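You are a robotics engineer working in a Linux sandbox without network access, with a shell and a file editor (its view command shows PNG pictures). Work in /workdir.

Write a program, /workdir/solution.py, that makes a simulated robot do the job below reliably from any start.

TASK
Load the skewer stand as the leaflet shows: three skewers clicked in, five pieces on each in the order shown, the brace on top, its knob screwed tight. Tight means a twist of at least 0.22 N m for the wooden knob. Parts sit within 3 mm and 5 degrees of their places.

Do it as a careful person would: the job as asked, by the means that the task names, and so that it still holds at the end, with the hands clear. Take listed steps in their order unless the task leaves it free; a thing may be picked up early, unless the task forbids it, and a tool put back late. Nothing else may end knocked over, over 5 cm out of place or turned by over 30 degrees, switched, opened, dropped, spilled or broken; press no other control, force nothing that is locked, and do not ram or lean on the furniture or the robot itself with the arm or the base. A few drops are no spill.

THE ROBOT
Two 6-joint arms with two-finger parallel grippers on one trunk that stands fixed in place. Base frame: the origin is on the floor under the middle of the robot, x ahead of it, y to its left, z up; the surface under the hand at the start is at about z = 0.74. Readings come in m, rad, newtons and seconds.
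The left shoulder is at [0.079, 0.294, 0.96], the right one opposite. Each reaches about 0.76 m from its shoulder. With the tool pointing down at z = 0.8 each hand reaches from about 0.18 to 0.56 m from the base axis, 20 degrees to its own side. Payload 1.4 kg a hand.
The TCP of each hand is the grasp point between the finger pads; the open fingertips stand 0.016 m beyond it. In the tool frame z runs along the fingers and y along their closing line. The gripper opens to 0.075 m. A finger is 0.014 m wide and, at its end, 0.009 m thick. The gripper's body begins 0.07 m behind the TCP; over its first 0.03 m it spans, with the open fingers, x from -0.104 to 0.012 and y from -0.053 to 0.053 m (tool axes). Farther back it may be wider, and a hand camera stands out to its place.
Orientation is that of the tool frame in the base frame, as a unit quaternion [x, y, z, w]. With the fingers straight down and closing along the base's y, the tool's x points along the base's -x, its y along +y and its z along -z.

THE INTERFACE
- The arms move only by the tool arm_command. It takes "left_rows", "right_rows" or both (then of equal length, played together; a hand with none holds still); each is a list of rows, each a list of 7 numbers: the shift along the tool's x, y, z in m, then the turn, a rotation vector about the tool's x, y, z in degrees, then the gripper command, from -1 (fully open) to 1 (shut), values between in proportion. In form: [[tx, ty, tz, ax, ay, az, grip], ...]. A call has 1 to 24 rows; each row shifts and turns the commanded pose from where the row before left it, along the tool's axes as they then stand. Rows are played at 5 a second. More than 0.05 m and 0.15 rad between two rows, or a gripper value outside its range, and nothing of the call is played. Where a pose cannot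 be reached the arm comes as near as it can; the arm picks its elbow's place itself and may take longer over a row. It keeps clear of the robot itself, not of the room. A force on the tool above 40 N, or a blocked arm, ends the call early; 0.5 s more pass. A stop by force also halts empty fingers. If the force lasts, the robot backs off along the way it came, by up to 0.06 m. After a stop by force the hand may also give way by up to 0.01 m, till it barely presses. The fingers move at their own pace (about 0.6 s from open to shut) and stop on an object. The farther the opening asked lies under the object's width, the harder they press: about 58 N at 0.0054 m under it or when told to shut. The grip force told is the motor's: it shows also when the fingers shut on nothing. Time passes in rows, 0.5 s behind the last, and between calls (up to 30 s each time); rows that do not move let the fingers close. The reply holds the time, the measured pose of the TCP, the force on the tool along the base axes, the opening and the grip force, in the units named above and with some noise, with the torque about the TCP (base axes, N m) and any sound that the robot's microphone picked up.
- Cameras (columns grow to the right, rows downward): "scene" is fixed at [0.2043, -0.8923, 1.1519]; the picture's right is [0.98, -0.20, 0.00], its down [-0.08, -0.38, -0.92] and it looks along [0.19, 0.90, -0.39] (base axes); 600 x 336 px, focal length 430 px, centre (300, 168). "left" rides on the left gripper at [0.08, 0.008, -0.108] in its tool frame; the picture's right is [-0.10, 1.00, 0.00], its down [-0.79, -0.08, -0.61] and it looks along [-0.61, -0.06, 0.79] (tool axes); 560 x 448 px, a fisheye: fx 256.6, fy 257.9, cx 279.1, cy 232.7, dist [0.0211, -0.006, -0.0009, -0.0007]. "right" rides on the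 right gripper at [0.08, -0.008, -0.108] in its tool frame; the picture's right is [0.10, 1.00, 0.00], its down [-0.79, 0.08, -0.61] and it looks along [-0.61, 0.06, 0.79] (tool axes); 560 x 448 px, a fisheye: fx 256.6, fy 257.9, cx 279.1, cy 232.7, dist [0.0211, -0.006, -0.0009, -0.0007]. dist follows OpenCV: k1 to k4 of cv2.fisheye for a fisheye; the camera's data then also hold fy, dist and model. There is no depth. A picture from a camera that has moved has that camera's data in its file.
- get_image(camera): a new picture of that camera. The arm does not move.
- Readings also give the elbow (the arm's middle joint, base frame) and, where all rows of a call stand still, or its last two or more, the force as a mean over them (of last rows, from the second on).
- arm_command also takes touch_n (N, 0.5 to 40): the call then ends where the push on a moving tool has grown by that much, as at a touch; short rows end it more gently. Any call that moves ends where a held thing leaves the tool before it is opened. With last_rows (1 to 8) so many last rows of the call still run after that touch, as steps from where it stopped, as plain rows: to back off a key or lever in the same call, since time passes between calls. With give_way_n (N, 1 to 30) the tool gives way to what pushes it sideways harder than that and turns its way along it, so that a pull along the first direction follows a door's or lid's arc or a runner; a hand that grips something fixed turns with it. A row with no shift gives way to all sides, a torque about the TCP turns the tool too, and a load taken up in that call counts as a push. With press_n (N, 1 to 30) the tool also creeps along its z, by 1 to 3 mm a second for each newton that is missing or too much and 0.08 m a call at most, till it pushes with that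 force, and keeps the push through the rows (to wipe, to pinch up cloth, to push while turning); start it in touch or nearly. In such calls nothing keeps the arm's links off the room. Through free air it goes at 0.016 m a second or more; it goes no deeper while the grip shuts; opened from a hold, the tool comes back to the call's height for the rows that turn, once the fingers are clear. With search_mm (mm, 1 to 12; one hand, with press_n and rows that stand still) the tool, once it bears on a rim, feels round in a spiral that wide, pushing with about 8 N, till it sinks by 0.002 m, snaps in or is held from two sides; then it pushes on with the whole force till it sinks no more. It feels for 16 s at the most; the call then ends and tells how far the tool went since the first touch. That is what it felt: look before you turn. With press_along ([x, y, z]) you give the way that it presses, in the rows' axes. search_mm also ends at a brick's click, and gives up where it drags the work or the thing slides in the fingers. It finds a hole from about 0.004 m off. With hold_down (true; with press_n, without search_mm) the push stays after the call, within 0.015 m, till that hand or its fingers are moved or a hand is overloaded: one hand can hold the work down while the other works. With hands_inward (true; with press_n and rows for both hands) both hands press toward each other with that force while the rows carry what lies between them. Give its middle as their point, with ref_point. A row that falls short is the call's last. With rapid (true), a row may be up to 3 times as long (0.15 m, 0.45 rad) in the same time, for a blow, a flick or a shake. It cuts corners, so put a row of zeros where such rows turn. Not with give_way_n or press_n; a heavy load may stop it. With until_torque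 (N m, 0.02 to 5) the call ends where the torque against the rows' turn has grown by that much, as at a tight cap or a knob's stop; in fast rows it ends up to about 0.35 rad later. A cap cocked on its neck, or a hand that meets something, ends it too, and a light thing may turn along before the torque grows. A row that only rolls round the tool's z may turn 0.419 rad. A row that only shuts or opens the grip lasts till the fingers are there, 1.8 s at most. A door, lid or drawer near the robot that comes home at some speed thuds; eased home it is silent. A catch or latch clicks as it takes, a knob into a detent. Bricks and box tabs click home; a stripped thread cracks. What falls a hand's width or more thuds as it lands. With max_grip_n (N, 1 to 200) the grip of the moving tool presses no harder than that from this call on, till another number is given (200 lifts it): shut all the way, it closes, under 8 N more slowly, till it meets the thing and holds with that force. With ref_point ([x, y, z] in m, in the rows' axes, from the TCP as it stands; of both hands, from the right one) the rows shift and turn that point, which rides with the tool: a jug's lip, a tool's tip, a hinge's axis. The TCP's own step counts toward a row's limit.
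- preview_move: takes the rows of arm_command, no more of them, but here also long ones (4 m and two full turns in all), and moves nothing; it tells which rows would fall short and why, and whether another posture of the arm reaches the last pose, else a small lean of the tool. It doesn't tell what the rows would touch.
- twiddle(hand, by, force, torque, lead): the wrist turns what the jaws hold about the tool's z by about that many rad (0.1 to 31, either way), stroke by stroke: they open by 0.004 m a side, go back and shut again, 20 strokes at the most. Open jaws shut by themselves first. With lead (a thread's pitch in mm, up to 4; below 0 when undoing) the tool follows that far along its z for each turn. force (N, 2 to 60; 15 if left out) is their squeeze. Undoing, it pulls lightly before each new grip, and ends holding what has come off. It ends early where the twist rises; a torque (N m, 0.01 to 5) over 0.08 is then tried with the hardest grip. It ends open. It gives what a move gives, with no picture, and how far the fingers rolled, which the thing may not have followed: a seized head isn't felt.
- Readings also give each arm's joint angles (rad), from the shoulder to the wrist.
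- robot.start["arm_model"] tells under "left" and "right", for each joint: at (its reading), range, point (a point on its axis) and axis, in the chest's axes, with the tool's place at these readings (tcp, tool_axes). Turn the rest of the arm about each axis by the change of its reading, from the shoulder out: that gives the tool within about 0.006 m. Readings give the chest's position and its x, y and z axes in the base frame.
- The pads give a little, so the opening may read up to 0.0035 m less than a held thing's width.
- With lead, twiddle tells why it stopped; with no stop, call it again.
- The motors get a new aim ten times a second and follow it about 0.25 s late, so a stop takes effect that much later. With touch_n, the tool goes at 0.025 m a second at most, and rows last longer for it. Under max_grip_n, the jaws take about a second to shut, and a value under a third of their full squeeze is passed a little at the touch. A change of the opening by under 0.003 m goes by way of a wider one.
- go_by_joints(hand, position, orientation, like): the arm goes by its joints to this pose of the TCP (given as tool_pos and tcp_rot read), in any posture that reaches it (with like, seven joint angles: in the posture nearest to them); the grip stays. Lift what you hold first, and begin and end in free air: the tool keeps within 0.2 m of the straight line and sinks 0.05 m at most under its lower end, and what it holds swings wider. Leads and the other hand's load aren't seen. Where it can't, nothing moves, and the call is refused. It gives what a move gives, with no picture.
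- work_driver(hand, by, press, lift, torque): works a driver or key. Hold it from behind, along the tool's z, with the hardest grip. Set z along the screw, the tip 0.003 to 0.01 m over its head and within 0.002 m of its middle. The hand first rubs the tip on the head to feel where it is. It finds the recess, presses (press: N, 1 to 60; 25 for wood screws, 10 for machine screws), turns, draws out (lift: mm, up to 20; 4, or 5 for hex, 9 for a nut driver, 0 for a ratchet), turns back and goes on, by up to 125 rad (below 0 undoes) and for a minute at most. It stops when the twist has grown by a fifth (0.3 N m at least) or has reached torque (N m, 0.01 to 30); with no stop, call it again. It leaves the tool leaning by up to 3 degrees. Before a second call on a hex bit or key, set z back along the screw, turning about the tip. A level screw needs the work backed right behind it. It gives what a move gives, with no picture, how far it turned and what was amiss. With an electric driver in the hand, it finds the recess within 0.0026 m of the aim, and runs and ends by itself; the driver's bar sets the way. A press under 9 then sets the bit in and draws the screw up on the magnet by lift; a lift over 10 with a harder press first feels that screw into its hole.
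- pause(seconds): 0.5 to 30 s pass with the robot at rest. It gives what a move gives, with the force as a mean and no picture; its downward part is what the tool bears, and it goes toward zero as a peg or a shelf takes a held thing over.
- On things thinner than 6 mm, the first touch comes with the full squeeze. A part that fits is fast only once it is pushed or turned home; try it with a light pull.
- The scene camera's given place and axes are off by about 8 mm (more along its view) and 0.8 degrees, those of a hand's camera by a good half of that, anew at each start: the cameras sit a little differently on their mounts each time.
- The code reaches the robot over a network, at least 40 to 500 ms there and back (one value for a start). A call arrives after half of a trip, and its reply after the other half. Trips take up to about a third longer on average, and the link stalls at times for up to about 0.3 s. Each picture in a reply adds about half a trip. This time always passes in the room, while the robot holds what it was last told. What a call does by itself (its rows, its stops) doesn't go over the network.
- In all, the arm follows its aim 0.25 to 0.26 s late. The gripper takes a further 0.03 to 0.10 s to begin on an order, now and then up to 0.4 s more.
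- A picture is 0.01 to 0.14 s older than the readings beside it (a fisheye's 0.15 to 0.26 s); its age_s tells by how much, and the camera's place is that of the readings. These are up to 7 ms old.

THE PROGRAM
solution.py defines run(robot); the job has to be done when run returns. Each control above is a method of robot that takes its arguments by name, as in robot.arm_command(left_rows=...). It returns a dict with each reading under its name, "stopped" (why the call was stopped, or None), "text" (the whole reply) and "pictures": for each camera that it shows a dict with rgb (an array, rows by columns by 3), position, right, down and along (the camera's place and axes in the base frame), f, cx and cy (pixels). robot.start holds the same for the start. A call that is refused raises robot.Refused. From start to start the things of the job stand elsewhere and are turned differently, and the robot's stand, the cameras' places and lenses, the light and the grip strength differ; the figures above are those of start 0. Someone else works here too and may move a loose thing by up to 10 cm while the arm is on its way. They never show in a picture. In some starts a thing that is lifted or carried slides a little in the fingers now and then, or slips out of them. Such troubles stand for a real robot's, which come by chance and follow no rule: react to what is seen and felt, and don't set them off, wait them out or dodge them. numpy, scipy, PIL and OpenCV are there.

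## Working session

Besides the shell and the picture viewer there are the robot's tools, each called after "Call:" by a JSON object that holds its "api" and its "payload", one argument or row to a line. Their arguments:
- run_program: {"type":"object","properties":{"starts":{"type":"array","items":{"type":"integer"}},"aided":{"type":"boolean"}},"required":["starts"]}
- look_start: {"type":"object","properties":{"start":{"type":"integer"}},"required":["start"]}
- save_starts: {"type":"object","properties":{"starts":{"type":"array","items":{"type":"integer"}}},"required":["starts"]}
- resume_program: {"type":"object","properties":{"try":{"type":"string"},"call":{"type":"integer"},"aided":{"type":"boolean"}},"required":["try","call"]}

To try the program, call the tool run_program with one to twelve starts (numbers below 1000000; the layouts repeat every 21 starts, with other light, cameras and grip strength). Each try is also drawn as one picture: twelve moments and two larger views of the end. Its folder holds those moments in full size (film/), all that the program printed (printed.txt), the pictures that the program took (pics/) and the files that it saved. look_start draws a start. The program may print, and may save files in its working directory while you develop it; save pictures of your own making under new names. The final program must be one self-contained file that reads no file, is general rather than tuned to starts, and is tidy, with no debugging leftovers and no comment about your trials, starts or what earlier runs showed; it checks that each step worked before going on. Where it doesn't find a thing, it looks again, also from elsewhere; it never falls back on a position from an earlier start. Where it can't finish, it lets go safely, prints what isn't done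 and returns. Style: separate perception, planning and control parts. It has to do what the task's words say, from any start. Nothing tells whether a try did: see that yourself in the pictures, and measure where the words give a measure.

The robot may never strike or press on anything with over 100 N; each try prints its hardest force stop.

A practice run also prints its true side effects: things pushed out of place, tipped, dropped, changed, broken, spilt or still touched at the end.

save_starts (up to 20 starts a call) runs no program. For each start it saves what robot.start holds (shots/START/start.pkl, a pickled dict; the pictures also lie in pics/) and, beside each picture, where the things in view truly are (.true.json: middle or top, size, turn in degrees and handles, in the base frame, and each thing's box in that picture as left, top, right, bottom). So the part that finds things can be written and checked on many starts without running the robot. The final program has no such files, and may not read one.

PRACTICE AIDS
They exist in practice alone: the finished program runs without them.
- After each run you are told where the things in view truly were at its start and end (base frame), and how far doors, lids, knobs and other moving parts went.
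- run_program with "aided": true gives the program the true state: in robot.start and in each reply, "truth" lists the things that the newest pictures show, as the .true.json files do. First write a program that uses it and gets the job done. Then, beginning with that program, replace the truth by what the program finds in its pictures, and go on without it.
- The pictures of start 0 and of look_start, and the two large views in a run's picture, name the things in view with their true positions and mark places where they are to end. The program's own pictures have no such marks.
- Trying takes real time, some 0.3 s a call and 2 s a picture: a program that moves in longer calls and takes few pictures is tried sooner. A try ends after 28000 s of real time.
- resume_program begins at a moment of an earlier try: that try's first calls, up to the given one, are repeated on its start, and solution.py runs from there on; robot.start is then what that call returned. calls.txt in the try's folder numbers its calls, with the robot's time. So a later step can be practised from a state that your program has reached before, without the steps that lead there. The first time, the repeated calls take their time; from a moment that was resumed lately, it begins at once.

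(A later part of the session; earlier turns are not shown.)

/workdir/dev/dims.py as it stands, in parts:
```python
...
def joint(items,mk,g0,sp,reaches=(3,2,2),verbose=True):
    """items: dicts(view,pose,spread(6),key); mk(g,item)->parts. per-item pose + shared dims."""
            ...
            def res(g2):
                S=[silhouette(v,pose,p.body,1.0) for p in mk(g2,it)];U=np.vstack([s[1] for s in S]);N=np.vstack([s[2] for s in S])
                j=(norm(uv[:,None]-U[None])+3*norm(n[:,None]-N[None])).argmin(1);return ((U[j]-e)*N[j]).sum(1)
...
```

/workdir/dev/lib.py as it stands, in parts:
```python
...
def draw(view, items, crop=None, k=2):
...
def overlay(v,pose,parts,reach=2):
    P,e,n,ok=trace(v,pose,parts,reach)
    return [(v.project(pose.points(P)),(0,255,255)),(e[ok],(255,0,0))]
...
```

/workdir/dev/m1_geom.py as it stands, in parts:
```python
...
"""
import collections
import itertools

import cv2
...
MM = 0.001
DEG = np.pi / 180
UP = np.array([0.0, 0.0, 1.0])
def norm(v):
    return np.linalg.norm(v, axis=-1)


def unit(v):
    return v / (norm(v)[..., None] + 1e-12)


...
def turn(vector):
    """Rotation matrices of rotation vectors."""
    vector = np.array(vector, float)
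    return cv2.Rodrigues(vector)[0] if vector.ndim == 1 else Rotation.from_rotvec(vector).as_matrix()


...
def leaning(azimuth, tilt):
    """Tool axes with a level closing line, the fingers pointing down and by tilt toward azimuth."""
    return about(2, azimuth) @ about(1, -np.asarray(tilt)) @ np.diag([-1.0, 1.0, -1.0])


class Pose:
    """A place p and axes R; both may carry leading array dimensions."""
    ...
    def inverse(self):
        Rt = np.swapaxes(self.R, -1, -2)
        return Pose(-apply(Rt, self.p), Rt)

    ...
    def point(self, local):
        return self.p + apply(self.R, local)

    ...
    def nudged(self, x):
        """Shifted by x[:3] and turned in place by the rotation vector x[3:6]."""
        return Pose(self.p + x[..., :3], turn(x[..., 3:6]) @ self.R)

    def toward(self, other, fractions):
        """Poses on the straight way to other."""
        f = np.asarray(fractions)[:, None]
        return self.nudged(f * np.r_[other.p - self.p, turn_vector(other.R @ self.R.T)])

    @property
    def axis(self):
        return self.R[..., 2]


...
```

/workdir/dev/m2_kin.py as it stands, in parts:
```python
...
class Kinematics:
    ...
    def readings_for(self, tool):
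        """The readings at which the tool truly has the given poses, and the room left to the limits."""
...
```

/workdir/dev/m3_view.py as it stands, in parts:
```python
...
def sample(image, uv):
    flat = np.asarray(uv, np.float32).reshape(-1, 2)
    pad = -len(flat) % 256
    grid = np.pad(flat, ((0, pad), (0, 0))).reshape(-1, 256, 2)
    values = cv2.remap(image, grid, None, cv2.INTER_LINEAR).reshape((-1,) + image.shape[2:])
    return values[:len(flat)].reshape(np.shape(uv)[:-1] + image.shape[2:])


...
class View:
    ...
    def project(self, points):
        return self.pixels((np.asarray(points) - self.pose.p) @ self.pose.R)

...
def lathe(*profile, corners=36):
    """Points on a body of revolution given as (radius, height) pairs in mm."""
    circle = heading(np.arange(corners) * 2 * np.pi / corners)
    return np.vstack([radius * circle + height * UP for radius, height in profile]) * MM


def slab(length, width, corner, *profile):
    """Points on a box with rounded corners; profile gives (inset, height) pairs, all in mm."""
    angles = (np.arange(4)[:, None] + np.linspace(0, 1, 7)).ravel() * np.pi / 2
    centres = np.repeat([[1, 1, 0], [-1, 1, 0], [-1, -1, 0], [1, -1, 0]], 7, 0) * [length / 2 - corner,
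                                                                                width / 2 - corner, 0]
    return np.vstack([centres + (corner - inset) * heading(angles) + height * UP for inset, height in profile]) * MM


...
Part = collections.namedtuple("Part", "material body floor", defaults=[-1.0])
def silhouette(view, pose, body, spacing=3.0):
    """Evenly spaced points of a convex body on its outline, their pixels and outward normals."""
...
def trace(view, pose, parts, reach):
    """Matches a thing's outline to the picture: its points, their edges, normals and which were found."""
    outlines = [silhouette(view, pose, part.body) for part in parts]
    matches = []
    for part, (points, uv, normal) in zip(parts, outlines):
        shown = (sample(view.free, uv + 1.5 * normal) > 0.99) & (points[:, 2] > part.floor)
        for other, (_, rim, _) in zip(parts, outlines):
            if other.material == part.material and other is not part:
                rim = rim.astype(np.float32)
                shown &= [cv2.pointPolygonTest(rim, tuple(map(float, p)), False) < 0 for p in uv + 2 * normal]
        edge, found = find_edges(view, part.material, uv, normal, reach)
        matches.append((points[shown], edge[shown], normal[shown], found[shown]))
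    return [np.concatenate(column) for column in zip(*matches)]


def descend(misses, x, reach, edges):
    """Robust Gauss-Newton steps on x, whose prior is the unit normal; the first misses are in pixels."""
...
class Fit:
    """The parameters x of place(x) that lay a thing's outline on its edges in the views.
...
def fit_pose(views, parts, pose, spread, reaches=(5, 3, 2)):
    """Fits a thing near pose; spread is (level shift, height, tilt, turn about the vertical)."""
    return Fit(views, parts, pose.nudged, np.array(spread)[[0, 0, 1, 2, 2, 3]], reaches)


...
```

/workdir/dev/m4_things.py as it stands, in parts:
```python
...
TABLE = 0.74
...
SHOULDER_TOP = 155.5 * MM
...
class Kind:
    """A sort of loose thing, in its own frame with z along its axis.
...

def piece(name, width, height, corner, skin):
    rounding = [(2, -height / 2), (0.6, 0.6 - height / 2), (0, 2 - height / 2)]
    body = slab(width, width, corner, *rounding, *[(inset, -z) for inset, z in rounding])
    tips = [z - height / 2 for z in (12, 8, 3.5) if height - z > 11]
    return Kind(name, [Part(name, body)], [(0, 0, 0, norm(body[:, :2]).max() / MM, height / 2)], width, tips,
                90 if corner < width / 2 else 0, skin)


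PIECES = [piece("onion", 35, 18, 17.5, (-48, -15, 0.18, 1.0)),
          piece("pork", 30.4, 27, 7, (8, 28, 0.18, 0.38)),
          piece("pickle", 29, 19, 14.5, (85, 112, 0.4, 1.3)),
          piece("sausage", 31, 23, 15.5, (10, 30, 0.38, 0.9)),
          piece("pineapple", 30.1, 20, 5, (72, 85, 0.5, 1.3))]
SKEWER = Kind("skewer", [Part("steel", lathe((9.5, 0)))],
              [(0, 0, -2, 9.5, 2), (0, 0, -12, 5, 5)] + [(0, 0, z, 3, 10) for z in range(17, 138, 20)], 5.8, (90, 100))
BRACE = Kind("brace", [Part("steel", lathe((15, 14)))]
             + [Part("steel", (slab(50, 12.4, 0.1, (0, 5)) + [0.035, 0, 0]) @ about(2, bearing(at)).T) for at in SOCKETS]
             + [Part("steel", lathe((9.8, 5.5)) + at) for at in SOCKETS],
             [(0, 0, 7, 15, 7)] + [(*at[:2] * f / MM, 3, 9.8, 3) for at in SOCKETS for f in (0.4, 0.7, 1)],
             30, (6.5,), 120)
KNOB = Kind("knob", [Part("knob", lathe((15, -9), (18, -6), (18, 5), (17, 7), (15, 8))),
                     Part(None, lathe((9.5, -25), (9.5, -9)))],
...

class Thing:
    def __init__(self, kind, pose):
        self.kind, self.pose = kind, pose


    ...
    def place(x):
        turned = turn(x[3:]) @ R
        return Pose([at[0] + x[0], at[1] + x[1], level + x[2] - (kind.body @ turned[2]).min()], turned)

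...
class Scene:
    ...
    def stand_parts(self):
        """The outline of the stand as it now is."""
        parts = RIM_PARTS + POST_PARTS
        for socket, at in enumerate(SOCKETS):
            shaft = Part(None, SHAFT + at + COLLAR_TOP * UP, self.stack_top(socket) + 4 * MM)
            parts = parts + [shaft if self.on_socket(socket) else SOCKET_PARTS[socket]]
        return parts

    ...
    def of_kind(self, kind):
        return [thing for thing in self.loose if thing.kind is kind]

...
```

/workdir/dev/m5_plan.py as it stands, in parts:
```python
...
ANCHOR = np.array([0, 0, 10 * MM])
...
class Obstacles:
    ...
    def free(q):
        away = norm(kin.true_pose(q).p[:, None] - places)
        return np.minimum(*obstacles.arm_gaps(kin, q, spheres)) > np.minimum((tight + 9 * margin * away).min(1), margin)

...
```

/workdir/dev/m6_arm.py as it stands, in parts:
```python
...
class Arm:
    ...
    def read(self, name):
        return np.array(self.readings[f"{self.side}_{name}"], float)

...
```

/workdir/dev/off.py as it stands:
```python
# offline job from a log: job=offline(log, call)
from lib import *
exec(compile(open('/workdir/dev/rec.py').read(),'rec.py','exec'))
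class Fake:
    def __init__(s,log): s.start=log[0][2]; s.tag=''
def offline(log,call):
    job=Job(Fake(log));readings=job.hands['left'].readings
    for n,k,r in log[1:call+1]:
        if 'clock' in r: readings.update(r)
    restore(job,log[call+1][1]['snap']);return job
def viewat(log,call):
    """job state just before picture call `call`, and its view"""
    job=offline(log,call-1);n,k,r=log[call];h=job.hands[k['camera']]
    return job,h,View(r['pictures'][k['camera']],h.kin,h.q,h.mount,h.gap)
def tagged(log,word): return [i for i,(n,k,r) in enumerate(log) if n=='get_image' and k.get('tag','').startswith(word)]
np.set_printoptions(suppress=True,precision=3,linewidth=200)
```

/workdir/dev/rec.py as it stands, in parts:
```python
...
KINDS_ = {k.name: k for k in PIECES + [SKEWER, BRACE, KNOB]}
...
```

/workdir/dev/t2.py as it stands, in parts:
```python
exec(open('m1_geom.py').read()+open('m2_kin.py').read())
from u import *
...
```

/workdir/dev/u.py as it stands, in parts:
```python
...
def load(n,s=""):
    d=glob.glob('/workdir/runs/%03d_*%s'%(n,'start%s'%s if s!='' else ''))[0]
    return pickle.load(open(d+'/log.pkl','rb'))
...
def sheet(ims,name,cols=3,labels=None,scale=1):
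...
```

Call:
{"api": "resume_program", "payload": {
  "try": "016_start0",
  "call": 165
}}

```text
start 0: the program ran to its end; ended at 502 s after 78 calls; force stops 0; side effects: none; picture: runs/017_start0/film.png
truly, at the start (base frame, m): skewer stand middle [0.365, -0.12, 0.831], turned -90.0 degrees; three-armed brace middle [0.282, -0.38, 0.773], turned -94.0 degrees; red onion piece middle [0.273, 0.31, 0.749], turned -139.0 degrees; red onion piece middle [0.554, 0.164, 0.754], turned 95.0 degrees; red onion piece middle [0.523, -0.075, 0.749], turned 141.0 degrees; pork cube middle [0.387, 0.277, 0.753], turned -17.0 degrees; pork cube middle [0.504, 0.086, 0.763], turned -90.0 degrees; pork cube middle [0.433, 0.21, 0.763], turned -72.0 degrees; pickle chunk middle [0.332, 0.233, 0.759], turned 105.0 degrees; pickle chunk middle [0.421, 0.028, 0.749], turned 18.0 degrees; pickle chunk middle [0.501, 0.169, 0.759], turned -7.0 degrees; smoked sausage chunk middle [0.532, 0.03, 0.756], turned -173.0 degrees; smoked sausage chunk middle [0.436, 0.083, 0.761], turned 81.0 degrees; smoked sausage chunk middle [0.444, 0.149, 0.761], turned -100.0 degrees; pineapple chunk middle [0.213, 0.287, 0.75], turned 79.0 degrees; pineapple chunk middle [0.469, 0.277, 0.75], turned -141.0 degrees
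truly, at the end (base frame, m): skewer stand middle [0.365, -0.12, 0.831], turned -90.0 degrees; three-armed brace middle [0.349, -0.12, 0.902], turned -91.0 degrees; red onion piece middle [0.273, 0.31, 0.749], turned -139.0 degrees; red onion piece middle [0.554, 0.164, 0.754], turned 95.0 degrees; red onion piece middle [0.523, -0.075, 0.749], turned 141.0 degrees; pork cube middle [0.387, 0.277, 0.753], turned -17.0 degrees; pork cube middle [0.504, 0.086, 0.763], turned -90.0 degrees; pork cube middle [0.433, 0.21, 0.763], turned -72.0 degrees; pickle chunk middle [0.332, 0.233, 0.759], turned 105.0 degrees; pickle chunk middle [0.421, 0.028, 0.749], turned 18.0 degrees; pickle chunk middle [0.501, 0.169, 0.759], turned -7.0 degrees; smoked sausage chunk middle [0.532, 0.03, 0.756], turned -173.0 degrees; smoked sausage chunk middle [0.436, 0.083, 0.761], turned 81.0 degrees; smoked sausage chunk middle [0.444, 0.149, 0.761], turned -100.0 degrees; pineapple chunk middle [0.213, 0.287, 0.75], turned 79.0 degrees; pineapple chunk middle [0.469, 0.277, 0.75], turned -141.0 degrees
['clock: 323.1'] az 31.9 p [ 358.9 -114.   203.7] F [2.5 1.6 1.2] M [-0.25  0.47  0.03] gap 33.6 call 171
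    ['clock: 341.1'] az 32.3 p [ 359.4 -114.2  202.5] F [ 1.5 -0.1  0.7] M [ 0.18 -0.09  0.03] gap 33.6 call 177
    ['clock: 359.1'] az 32.2 p [ 360.2 -114.4  202.9] F [0.9 0.2 0.4] M [0.   0.02 0.05] gap 32.2 call 183
    ['clock: 377.5'] az 32.3 p [ 359.2 -113.9  201.5] F [0.3 0.  1.6] M [ 0.03 -0.05  0.07] gap 32.8 call 189
    ['clock: 395.5'] az 32.4 p [ 360.2 -115.2  200.5] F [-0.5 -0.2  0.5] M [ 0.23 -0.43  0.08] gap 32.3 call 195
    ['clock: 414.0'] az 32.8 p [ 359.3 -114.3  199.6] F [ 0.7  0.3 -0.7] M [ 0.14 -0.19  0.06] gap 33.6 call 201
    ['clock: 433.2'] az 32.1 p [ 359.2 -114.3  199.2] F [2.  0.9 0.8] M [-0.06  0.18  0.05] gap 33.5 call 207
    ['clock: 451.2'] az 32.3 p [ 360.2 -115.6  197.7] F [ 1.4  0.5 -0.1] M [0.01 0.07 0.07] gap 33.7 call 213
    ['clock: 468.6', 'stopped in row 3 (right hand): the torque grew by the amount asked; the commanded pose is '] az 113.4 p [ 357.6 -115.7  197.4] F [-1.4  0.8 -0.2] M [-0.32 -0.12 -0.11] gap 33.6 call 219
    ['clock: 470.8'] az 113.5 p [ 358.  -116.4  197.4] F [ 0.5 -0.1  0.5] M [ 0.02 -0.02 -0.03] gap 48.7 call 222
    ['clock: 473.9', 'stopped in row 5 (right hand): the torque grew by the amount asked; the commanded pose is '] az 113.7 p [ 358.1 -116.6  197.7] F [-0.4 -0.2  0.2] M [-0.12 -0.01 -0.03] gap 33.5 call 224
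[2.08 0.29 1.46] [-0.12 -0.13 -0.28] 0.6138042434118771
    ['clock: 476.4'] az 113.6 p [ 358.3 -116.   197.6] F [-0.1 -0.5 -0.4] M [-0.01 -0.01 -0.02] gap 48.5 call 227
    ['clock: 479.8', 'stopped in row 4 (right hand): the torque grew by the amount asked; the commanded pose is '] az 113.4 p [ 358.  -116.5  197.7] F [ 0.2 -0.1  0.4] M [-0.02 -0.01  0.01] gap 33.6 call 229
[1.98 0.46 1.46] [-0.12 -0.09 -0.26] 0.6171877049835958
    ['clock: 482.2'] az 113.5 p [ 357.9 -116.2  197.7] F [-0.2 -0.3  0.6] M [ 0.02 -0.05 -0.04] gap 47.4 call 232
    ['clock: 486.1', 'stopped in row 5 (right hand): the torque grew by the amount asked; the commanded pose is '] az 113.2 p [ 357.9 -116.3  197.6] F [-0.4 -0.3  0.5] M [-0.03  0.02 -0.02] gap 33.5 call 234
[2.   0.85 1.5 ] [-0.04 -0.12 -0.31] 0.601575241595833
    ['clock: 488.6'] az 113.2 p [ 357.9 -116.3  197.6] F [0.5 0.8 1. ] M [-0.03 -0.01 -0.01] gap 48.6 call 237
    ['clock: 497.4'] az 94.7 p [ 357.9 -115.6  197.3] F [2.4 0.3 2.3] M [-0.07  0.    0.61] gap 33.3 call 239
[1.88 0.58 1.58] [ 0.18  0.04 -0.37] 0.6442148630948856
```

```bash
cd /workdir; cat runs/017_start0/printed.txt | cut -c1-330
```

```text
    ['clock: 323.1'] az 31.9 p [ 358.9 -114.   203.7] F [2.5 1.6 1.2] M [-0.25  0.47  0.03] gap 33.6 call 171
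    ['clock: 341.1'] az 32.3 p [ 359.4 -114.2  202.5] F [ 1.5 -0.1  0.7] M [ 0.18 -0.09  0.03] gap 33.6 call 177
    ['clock: 359.1'] az 32.2 p [ 360.2 -114.4  202.9] F [0.9 0.2 0.4] M [0.   0.02 0.05] gap 32.2 call 183
    ['clock: 377.5'] az 32.3 p [ 359.2 -113.9  201.5] F [0.3 0.  1.6] M [ 0.03 -0.05  0.07] gap 32.8 call 189
    ['clock: 395.5'] az 32.4 p [ 360.2 -115.2  200.5] F [-0.5 -0.2  0.5] M [ 0.23 -0.43  0.08] gap 32.3 call 195
    ['clock: 414.0'] az 32.8 p [ 359.3 -114.3  199.6] F [ 0.7  0.3 -0.7] M [ 0.14 -0.19  0.06] gap 33.6 call 201
    ['clock: 433.2'] az 32.1 p [ 359.2 -114.3  199.2] F [2.  0.9 0.8] M [-0.06  0.18  0.05] gap 33.5 call 207
    ['clock: 451.2'] az 32.3 p [ 360.2 -115.6  197.7] F [ 1.4  0.5 -0.1] M [0.01 0.07 0.07] gap 33.7 call 213
    ['clock: 468.6', 'stopped in row 3 (right hand): the torque grew by the amount asked; the commanded pose is '] az 113.4 p [ 357.6 -115.7  197.4] F [-1.4  0.8 -0.2] M [-0.32 -0.12 -0.11] gap 33.6 call 219
    ['clock: 470.8'] az 113.5 p [ 358.  -116.4  197.4] F [ 0.5 -0.1  0.5] M [ 0.02 -0.02 -0.03] gap 48.7 call 222
    ['clock: 473.9', 'stopped in row 5 (right hand): the torque grew by the amount asked; the commanded pose is '] az 113.7 p [ 358.1 -116.6  197.7] F [-0.4 -0.2  0.2] M [-0.12 -0.01 -0.03] gap 33.5 call 224
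[2.08 0.29 1.46] [-0.12 -0.13 -0.28] 0.6138042434118771
    ['clock: 476.4'] az 113.6 p [ 358.3 -116.   197.6] F [-0.1 -0.5 -0.4] M [-0.01 -0.01 -0.02] gap 48.5 call 227
    ['clock: 479.8', 'stopped in row 4 (right hand): the torque grew by the amount asked; the commanded pose is '] az 113.4 p [ 358.  -116.5  197.7] F [ 0.2 -0.1  0.4] M [-0.02 -0.01  0.01] gap 33.6 call 229
[1.98 0.46 1.46] [-0.12 -0.09 -0.26] 0.6171877049835958
    ['clock: 482.2'] az 113.5 p [ 357.9 -116.2  197.7] F [-0.2 -0.3  0.6] M [ 0.02 -0.05 -0.04] gap 47.4 call 232
    ['clock: 486.1', 'stopped in row 5 (right hand): the torque grew by the amount asked; the commanded pose is '] az 113.2 p [ 357.9 -116.3  197.6] F [-0.4 -0.3  0.5] M [-0.03  0.02 -0.02] gap 33.5 call 234
[2.   0.85 1.5 ] [-0.04 -0.12 -0.31] 0.601575241595833
    ['clock: 488.6'] az 113.2 p [ 357.9 -116.3  197.6] F [0.5 0.8 1. ] M [-0.03 -0.01 -0.01] gap 48.6 call 237
    ['clock: 497.4'] az 94.7 p [ 357.9 -115.6  197.3] F [2.4 0.3 2.3] M [-0.07  0.    0.61] gap 33.3 call 239
[1.88 0.58 1.58] [ 0.18  0.04 -0.37] 0.6442148630948856
```

```bash
cd /workdir/dev
python - <<'E'
from off import *
log=load(12,0);job=offline(log,79)
az=np.arange(-180,180,10)
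for st in [(0.365,-0.12),(0.415,-0.12),(0.456,-0.114),(0.465,-0.07)]:
  for s,kin in job.kins.items():
    kin.error*=0
    for tilt in (0,8,15):
        R=leaning(az*DEG,tilt*DEG+0*az);P=Pose(np.array([st[0],st[1],0.938])-R@ANCHOR,R)
        room=kin.readings_for(P)[1]
        print(st,s[0],tilt,''.join('#' if r>0.15 else '+' if r>0.03 else '.' for r in room),room.max().round(2))
E
```

```text
(0.365, -0.12) l 0 .................................... -0.23
(0.365, -0.12) l 8 .................................... -0.26
(0.365, -0.12) l 15 .................................... -0.11
(0.365, -0.12) r 0 .........+#######################+.. 0.3
(0.365, -0.12) r 8 ..........#######################... 0.41
(0.365, -0.12) r 15 ..........+#####################+... 0.57
(0.415, -0.12) l 0 .................................... -0.29
(0.415, -0.12) l 8 .................................... -0.45
(0.415, -0.12) l 15 .................................... -0.33
(0.415, -0.12) r 0 .........+######++++++++++#######... 0.24
(0.415, -0.12) r 8 .........+######################+... 0.33
(0.415, -0.12) r 15 ..........+####################++... 0.51
(0.456, -0.114) l 0 .................................... -0.4
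(0.456, -0.114) l 8 .................................... -0.61
(0.456, -0.114) l 15 .................................... -0.5
(0.456, -0.114) r 0 .........+++++..............++++#... 0.15
(0.456, -0.114) r 8 .........++++++############++++++... 0.2
(0.456, -0.114) r 15 ...........++################++..... 0.43
(0.465, -0.07) l 0 .................................... -0.27
(0.465, -0.07) l 8 .................................... -0.44
(0.465, -0.07) l 15 .................................... -0.32
(0.465, -0.07) r 0 .........++.....................++.. 0.06
(0.465, -0.07) r 8 .....................+.............. 0.03
(0.465, -0.07) r 15 ..............+#############+....... 0.27
```

```bash
cd /workdir/dev; cat > t20.py <<'E'
from dims import *
items=[]
def mk(g,it):
    nr,nl,cr,ch,hr,hh,tc,th=g
    return [Part('knob',lathe((cr,nl),(hr,nl+ch),(hr,nl+ch+hh-th),(hr-tc,nl+ch+hh))),Part(None,lathe((nr,0),(nr,nl)))]
g0=[10,15,11,5.5,17.5,14,2,2]
for run,first in ((15,122),(16,134),(17,219)):
  log=load(run,0)
  for c,(n,k,r) in enumerate(log):
    if n!='get_image' or c<first: continue
    job,h,v=viewat(log,c);S=job.scene
    parts=S.stand_parts()+[Part(p.material,p.body+SHOULDER_TOP*UP) for p in BRACE.parts]
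    f=fit_pose([v],parts,S.stand,(5*MM,5*MM,0.7*DEG,1*DEG),(8,6,3,2,2))
    z={15:176.5,16:175,17:169.5}[run]
    if f.agreement<0.3: continue
    items.append(dict(view=v,pose=f.pose@Pose(z*MM*UP),spread=[0.5*MM,0.5*MM,(0.3 if run==17 else 2)*MM]+[1*DEG]*3,key=(run,c,h.side[0],round(f.agreement,2))))
g=joint(items,mk,g0,[1,2,2,2,1,2,1.5,1.5],(4,3,2,2))
for it in items: print(it['key'],(it['x']*it['spread'])[:3]/MM)
ims=[]
for it in items[::2]:
    v=it['view'];p=it['pose'].nudged(it['x']*it['spread']);r=28 if it['key'][2]=='l' else 56
    ims.append(draw(v,overlay(v,p,mk(g,it)),(*v.project(p.point(0.018*UP)),r),k=168//r))
sheet(ims,'a',5)
E
python t20.py
```

```text
[10.19 15.14  9.75  5.41 17.49 13.08  1.19  1.82] med 0.83 1233
[10.25 14.94 10.07  5.71 17.52 12.84  1.32  2.  ] med 0.42 1194
[10.35 14.78 10.24  5.84 17.58 12.83  1.38  2.08] med 0.29 1131
[10.43 14.7  10.38  5.86 17.58 12.83  1.39  2.1 ] med 0.26 1135
sd [0.05 0.1  0.34 0.17 0.05 0.19 0.15 0.21]
(15, 123, 'l', 0.54) [-0.383 -0.142  1.164]
(15, 125, 'l', 0.54) [-0.241 -0.047  0.723]
(15, 127, 'l', 0.54) [-0.262 -0.038  0.621]
(15, 129, 'l', 0.54) [-0.211 -0.064  0.491]
(15, 131, 'l', 0.54) [-0.209 -0.059  0.452]
(15, 133, 'l', 0.56) [-0.191 -0.051  0.404]
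(15, 134, 'r', 0.73) [ 0.333 -0.254 -0.527]
(16, 135, 'l', 0.56) [-0.297 -0.036  2.179]
(16, 137, 'l', 0.55) [-0.404 -0.042  1.883]
(16, 141, 'r', 0.52) [0.047 0.014 1.262]
(16, 145, 'l', 0.54) [-0.393 -0.006  1.347]
(16, 148, 'r', 0.53) [0.399 0.519 0.403]
(16, 152, 'l', 0.55) [-0.351  0.016  1.138]
(16, 155, 'r', 0.49) [-0.089  0.032 -0.059]
(16, 159, 'l', 0.54) [-0.522 -0.043  0.6  ]
(16, 162, 'r', 0.52) [ 0.195  0.154 -0.549]
(16, 166, 'l', 0.52) [-0.527 -0.044  0.364]
(17, 220, 'l', 0.55) [-0.617 -0.059 -0.146]
(17, 221, 'r', 0.6) [0.376 0.067 0.152]
(17, 225, 'l', 0.54) [-0.63  -0.07  -0.164]
(17, 226, 'r', 0.6) [0.18  0.324 0.145]
(17, 230, 'l', 0.54) [-0.443 -0.037 -0.198]
(17, 231, 'r', 0.6) [0.293 0.147 0.224]
(17, 235, 'l', 0.55) [-0.442 -0.025 -0.258]
(17, 236, 'r', 0.61) [0.357 0.016 0.092]
(17, 240, 'l', 0.54) [-0.332 -0.06  -0.178]
(17, 241, 'r', 0.63) [0.392 0.083 0.232]
```

View /workdir/v/a.png

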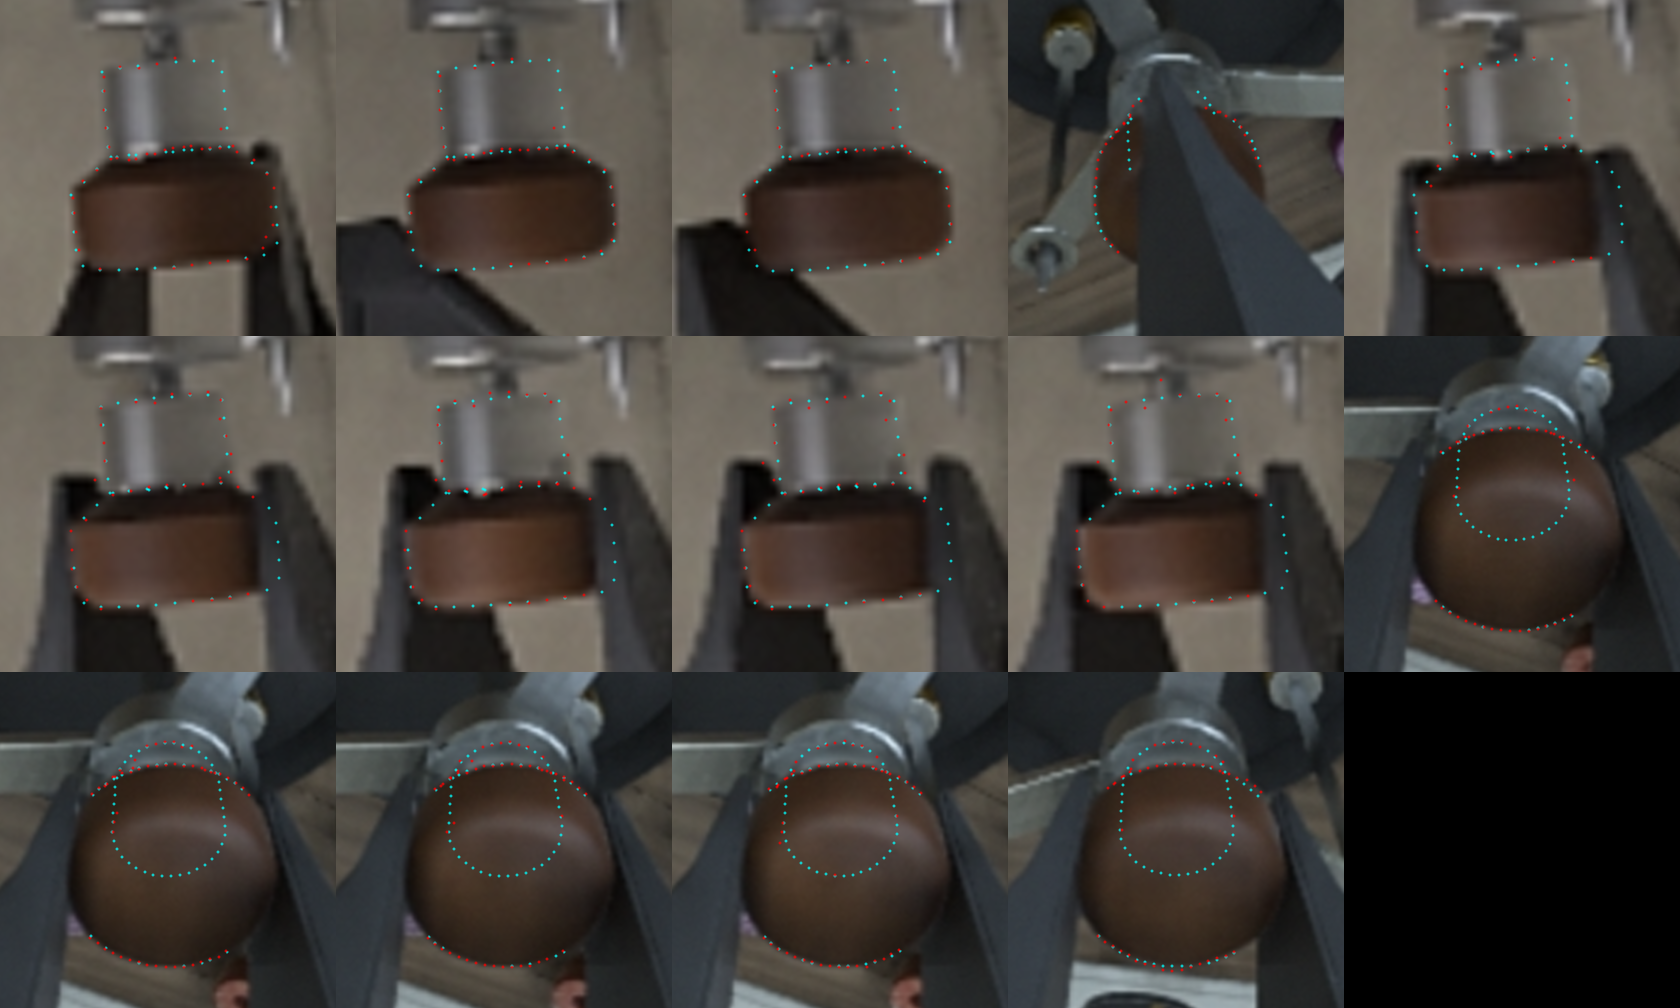

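```bash
cd /workdir/dev; python - <<'E'
s=open('m3_view.py').read()
s=s.replace('''    outlines = [silhouette(view, pose, part.body) for part in parts]
    matches = []
    for part, (points, uv, normal) in zip(parts, outlines):
        shown = (sample(view.free, uv + 1.5 * normal) > 0.99) & (points[:, 2] > part.floor)
        for other, (_, rim, _) in zip(parts, outlines):
            if other.material == part.material and other is not part:
                rim = rim.astype(np.float32)
''','''    outlines = [silhouette(view, pose, part.body) for part in parts]
    heights = [part.body.mean(0) @ pose.R[2] for part in parts]
    matches = []
    for part, height, (points, uv, normal) in zip(parts, heights, outlines):
        shown = (sample(view.free, uv + 1.5 * normal) > 0.99) & (points[:, 2] > part.floor)
        for other, above, (_, rim, _) in zip(parts, heights, outlines):
            if other is not part and (above > height or other.material and other.material == part.material):
                rim = rim.astype(np.float32)
''')
s=s.replace('''    @property
    def tool(self):
        return self.pose @ self.mount.inverse()
''','''    def without(self, bodies):
        """This view, with whatever the convex bodies cover left out."""
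        view = copy.copy(self)
        view.free = self.free.copy()
        for body in bodies:
            hull = cv2.convexHull(self.project(body).round().astype(np.int32))
            cv2.fillPoly(view.free, [hull], 0)
            cv2.polylines(view.free, [hull], True, 0, 3)
        return view

    @property
    def tool(self):
        return self.pose @ self.mount.inverse()
''')
open('m3_view.py','w').write(s)
s=open('m1_geom.py').read()
s=s.replace("import collections\n","import collections\nimport copy\n")
open('m1_geom.py','w').write(s)
s=open('m4_things.py').read()
a=s.index('KNOB = Kind(');b=s.index('class Thing')
s=s[:a]+'''KNOB = Kind("knob", [Part("knob", lathe((10.4, -12.3), (17.6, -6.4), (17.6, 4.3), (16.2, 6.4))),
                     Part(None, lathe((10.4, -27), (10.4, -12.3)))],
            [(0, 0, -1, 17.6, 7.4), (0, 0, -17.5, 10.4, 9.5)], 35, (-6,), 0, (32, 44, 0.36, 0.7))


'''+s[b:]
open('m4_things.py','w').write(s)
E
cat > t21.py <<'E'
# piece shapes from in-hand views with true positions
from dims import *
items={}
for run in [(12,0)]:
 log=load(*run)
 for c in tagged(log,'over'):
    job,h,v=viewat(log,c);S=job.scene;kind=h.load.kind
    if kind not in PIECES: continue
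    T=log[c][2]['truth'];got=min((t for t in T if kind.name in t['name']),key=lambda t:norm(np.array(t['centre'])-h.tool.p))
    if norm(np.array(got['centre'])-h.tool.p)>0.04: continue
    st=np.array([t['centre'] for t in T if 'stand' in t['name']][0])*[1,1,0]+[0,0,TABLE]
    held=v.tool@h.load.taken
    f=fit_pose([v.without([held.points(kind.body*1.1)])],S.stand_parts(),S.stand,(4*MM,3*MM,0.5*DEG,1*DEG),(6,3,2,2))
    true=f.pose.point(np.array(got['centre'])-st)
    g=fit_pose([v],kind.parts,Pose(true,held.R),(1*MM,1*MM,3*DEG,5*DEG),(5,3,2))
    items.setdefault(kind.name,[]).append(dict(view=v,pose=Pose(true,g.pose.R),spread=[0.5*MM]*3+[2*DEG]*3))
 for c in tagged(log,'at ')+tagged(log,'hover'):
    job,h,v=viewat(log,c);name=log[c][1]['tag'].split()[1];kind=KINDS_[name]
    if kind not in PIECES: continue
    t=min(job.scene.of_kind(kind),key=lambda t:norm(t.pose.p-h.tool.p))
    g=fit_pose([v],kind.parts,t.pose,(4*MM,4*MM,3*DEG,5*DEG),(6,4,2))
    items.setdefault(kind.name,[]).append(dict(view=v,pose=g.pose,spread=[3*MM]*3+[2*DEG]*3))
ims=[]
for name,its in items.items():
  kind=KINDS_[name]
  for mat in (name,None):
    def mk(g,it):
        w,hh,rd,cn=g;rd=max(rd,0.05);cn=w/2 if not kind.symmetry else cn
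        prof=[(rd,-hh/2),(0.3*rd,0.3*rd-hh/2),(0,rd-hh/2)]
        return [Part(mat,slab(w,w,cn,*prof,*[(i,-z) for i,z in prof]))]
    g=joint(its,mk,[kind.width/MM,kind.height/MM,2,6],[1,1,1.5,2],(3,2,2,2),False);print(name,mat,len(its),g)
  for it in its[::3][:5]:
    v=it['view'];p=it['pose'].nudged(it['x']*it['spread']);ims.append(draw(v,overlay(v,p,mk(g,it)),(*v.project(p.p),45),k=4))
sheet(ims,'a',6,scale=0.85)
E
python t21.py
```

```text
sd [0.12 0.46 0.37 2.  ]
onion onion 13 [34.246 17.088  0.525  6.   ]
sd [0.13 0.45 0.36 2.  ]
onion None 13 [34.505 17.407  0.771  6.   ]
sd [0.1  0.33 0.31 0.23]
pork pork 14 [30.903 26.297  1.354  8.307]
sd [0.1  0.33 0.31 0.24]
pork None 14 [30.788 26.422  1.471  7.748]
sd [0.1  0.47 0.37 2.  ]
pickle pickle 13 [28.425 18.028  0.441  6.   ]
sd [0.1  0.47 0.37 2.  ]
pickle None 13 [28.662 17.983  0.608  6.   ]
sd [0.13 0.47 0.39 2.  ]
sausage sausage 14 [30.855 21.242 -0.003  6.   ]
sd [0.08 0.43 0.34 2.  ]
sausage None 14 [31.182 22.37   0.697  6.   ]
sd [0.38 0.69 0.54 0.47]
pineapple pineapple 2 [30.37  20.196  2.368  6.234]
sd [0.38 0.69 0.53 0.45]
pineapple None 2 [30.352 20.181  2.391  6.442]
```

View /workdir/v/a.png

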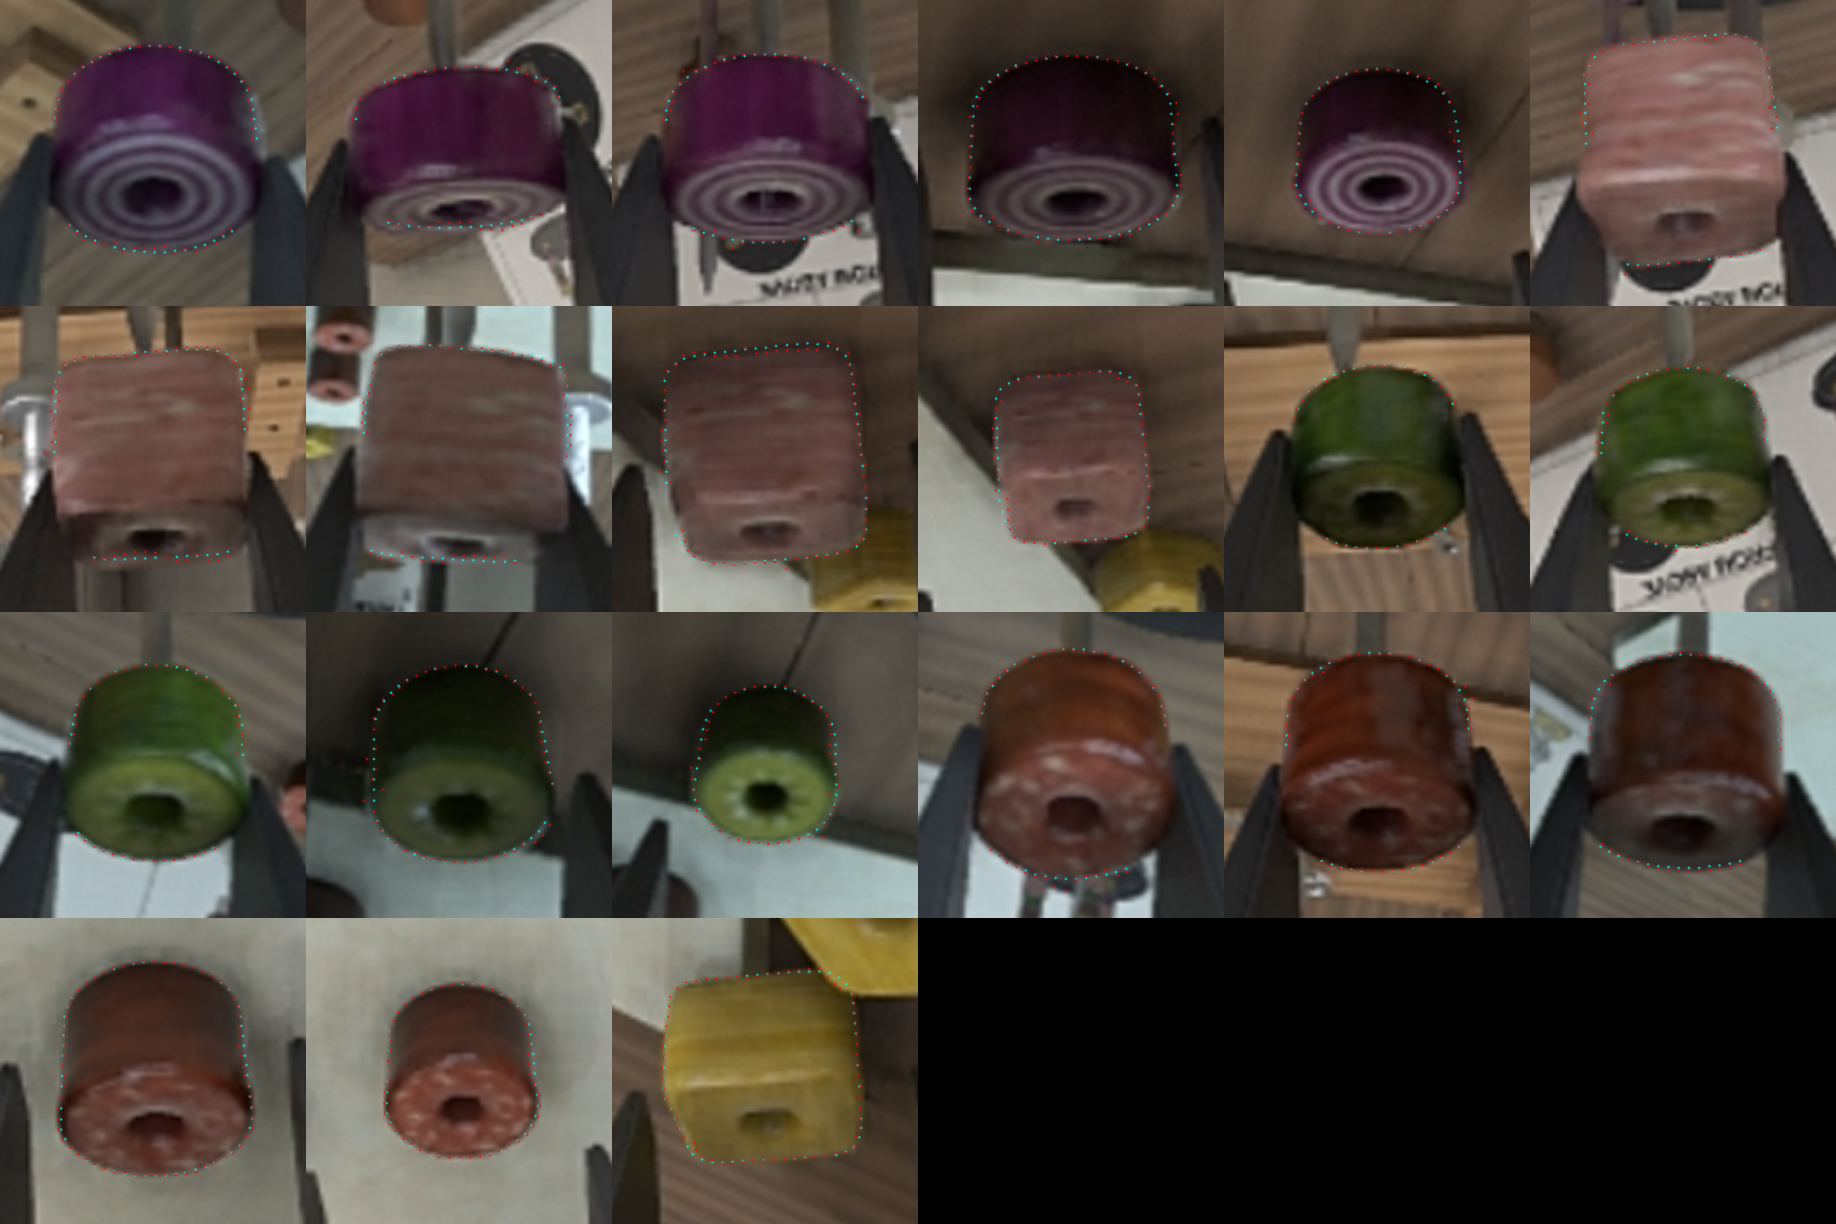

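```bash
cd /workdir/dev; python - <<'E'
s=open('m4_things.py').read()
a=s.index('def piece(');b=s.index('SKEWER = Kind(')
s=s[:a]+'''def piece(name, width, height, corner, edge, skin):
    rounding = [(edge, -height / 2), (0.3 * edge, 0.3 * edge - height / 2), (0, edge - height / 2)]
    body = slab(width, width, corner, *rounding, *[(inset, -z) for inset, z in rounding])
    tips = [z - height / 2 for z in (12, 8, 3.5) if height - z > 11]
    return Kind(name, [Part(name, body)], [(0, 0, 0, norm(body[:, :2]).max() / MM, height / 2)], width, tips,
                90 if corner < width / 2 else 0, skin)


PIECES = [piece("onion", 34.6, 18, 17.3, 1.3, (-48, -15, 0.18, 1.0)),
          piece("pork", 30.8, 27, 7.8, 2.0, (8, 28, 0.18, 0.38)),
          piece("pickle", 28.7, 19, 14.35, 1.4, (85, 112, 0.4, 1.3)),
          piece("sausage", 31.2, 23, 15.6, 1.2, (10, 30, 0.38, 0.9)),
          piece("pineapple", 30.3, 20, 6.4, 2.2, (72, 85, 0.5, 1.3))]
'''+s[b:]
open('m4_things.py','w').write(s)
E
cat > t19.py <<'E'
# in-hand pieces against the truth
from dims import *
log=load(12,0);res=[]
def plain(parts): return [p._replace(material=None) for p in parts]
def two(views,kind,place,spread,useplain=True):
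    f=Fit(views,kind.parts,place,spread,(8,4,2))
    if not useplain: return f
    spread=np.array(spread);y=f.x/spread
    for reach in (2,2):
        M=[trace(v,place(y*spread),plain(kind.parts),reach) for v in views];found=np.concatenate([m[3] for m in M])
        def misses(y):
            pose=place(y*spread);return np.concatenate([np.sum((v.project(pose.points(P))-e)*n,1) for v,(P,e,n,_) in zip(views,M)])[found]
        y,info=descend(misses,y,reach,found.sum())
    f.pose=place(y*spread);return f
ats=tagged(log,'at ');hov=tagged(log,'hover');lifts=tagged(log,'lifted');last=None
for c in tagged(log,'over'):
    job,h,v=viewat(log,c);S=job.scene;kind=h.load.kind
    if kind not in PIECES: continue
    T=log[c][2]['truth'];got=min((t for t in T if kind.name in t['name']),key=lambda t:norm(np.array(t['centre'])-h.tool.p))
    if norm(np.array(got['centre'])-h.tool.p)>0.04: continue
    st=np.array([t['centre'] for t in T if 'stand' in t['name']][0])*[1,1,0]+[0,0,TABLE]
    f=fit_pose([v.without([(v.tool@h.load.taken).points(kind.body*1.1)])],S.stand_parts(),S.stand,(4*MM,3*MM,0.5*DEG,1*DEG),(6,3,2,2))
    true=f.pose.point(np.array(got['centre'])-st);ray=unit(v.tool.R.T@(true-v.pose.p))
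    ca=max(a for a in ats if a<c);ch=max(a for a in hov if a<c)
    if ca==last: continue
    last=ca
    jh,hh,vh=viewat(log,ch);ja,ha,va=viewat(log,ca);t=min(jh.scene.of_kind(kind),key=lambda t:norm(t.pose.p-ha.tool.p))
    row=[]
    def err(held): e=held.p-v.tool.inverse().point(true);return [e@ray/MM,e@np.cross(ray,[0,1,0])/MM]
    for pl in (False,True):
        fh=two([vh],kind,t.pose.nudged,[5*MM,5*MM,2.5*MM,1*DEG,1*DEG,5*DEG],pl)
        fa=two([va],kind,fh.pose.nudged,[2*MM,2*MM,2*MM,1*DEG,1*DEG,3*DEG],pl)
        held=va.tool.inverse()@fa.pose;held.p[1]=0
        row+=err(va.tool.inverse()@fh.pose)[:1]+err(held)[:1]
        for sp in (2,5):
            g=two([v],kind,lambda x:v.tool@held.nudged(x),[sp*MM,1.5*MM,sp*MM,3*DEG,2*DEG,3*DEG],pl);row+=err(v.tool.inverse()@g.pose)[:1]
    row+=err(v.tool.inverse()@g.pose)[1:]+[(v.tool.inverse()@g.pose).p[1]/MM]
    print(c,kind.name[:6].ljust(6),h.side[0],'tilt %2d'%(np.arccos(-h.tool.axis[2])/DEG),np.round(row,1));res.append(row)
print(np.mean(res,0).round(1),np.std(res,0).round(1))
E
python t19.py
```

```text
88 onion  r tilt 18 [ 2.   2.5  2.1  1.9  3.3  2.9  2.6  2.5 -0.8  0.1]
112 onion  l tilt 31 [ 3.6  1.8  1.3  1.   3.6  2.8  1.4  0.4 -0.   0.2]
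130 onion  l tilt 25 [ 2.7  2.8  2.1  1.7  2.5  1.9  1.2  0.8  0.2 -0.5]
148 pork   l tilt 25 [ 1.4  1.9  1.4  1.3  1.4  1.6  1.2  1.  -0.1 -0.4]
166 pork   l tilt 31 [-0.3 -0.2 -1.1 -1.6  1.6 -0.6 -1.8 -2.  -0.  -0.2]
188 pork   r tilt 38 [-1.5  1.4  2.3  2.3 -1.5  2.   2.4  2.5 -0.7  0.6]
211 pickle l tilt 18 [-3.6 -1.6 -0.8 -0.6 -4.2 -1.7 -0.8 -0.6  2.  -0.1]
229 pickle l tilt 25 [-0.3  1.  -0.7 -1.3 -0.4  1.  -1.9 -2.2  0.7 -0.4]
248 pickle r tilt 18 [-0.2  1.1  0.4  0.3 -0.4  0.2  0.2  0.2  0.   0.4]
269 sausag r tilt  9 [ 2.   3.2  0.8  0.1  2.3  1.7 -0.7 -1.1  0.1  0.2]
288 sausag l tilt 19 [ 0.2  0.7  1.4  1.7  0.4  0.9 -0.8 -0.9 -0.3 -0.3]
311 sausag r tilt 23 [ 3.5  6.4 10.  14.3  3.8  4.2  8.2  9.5 -1.1  1.1]
[0.8 1.8 1.6 1.8 1.  1.4 0.9 0.8 0.  0.1] [2.1 1.9 2.8 4.  2.3 1.5 2.6 3.  0.8 0.5]
```

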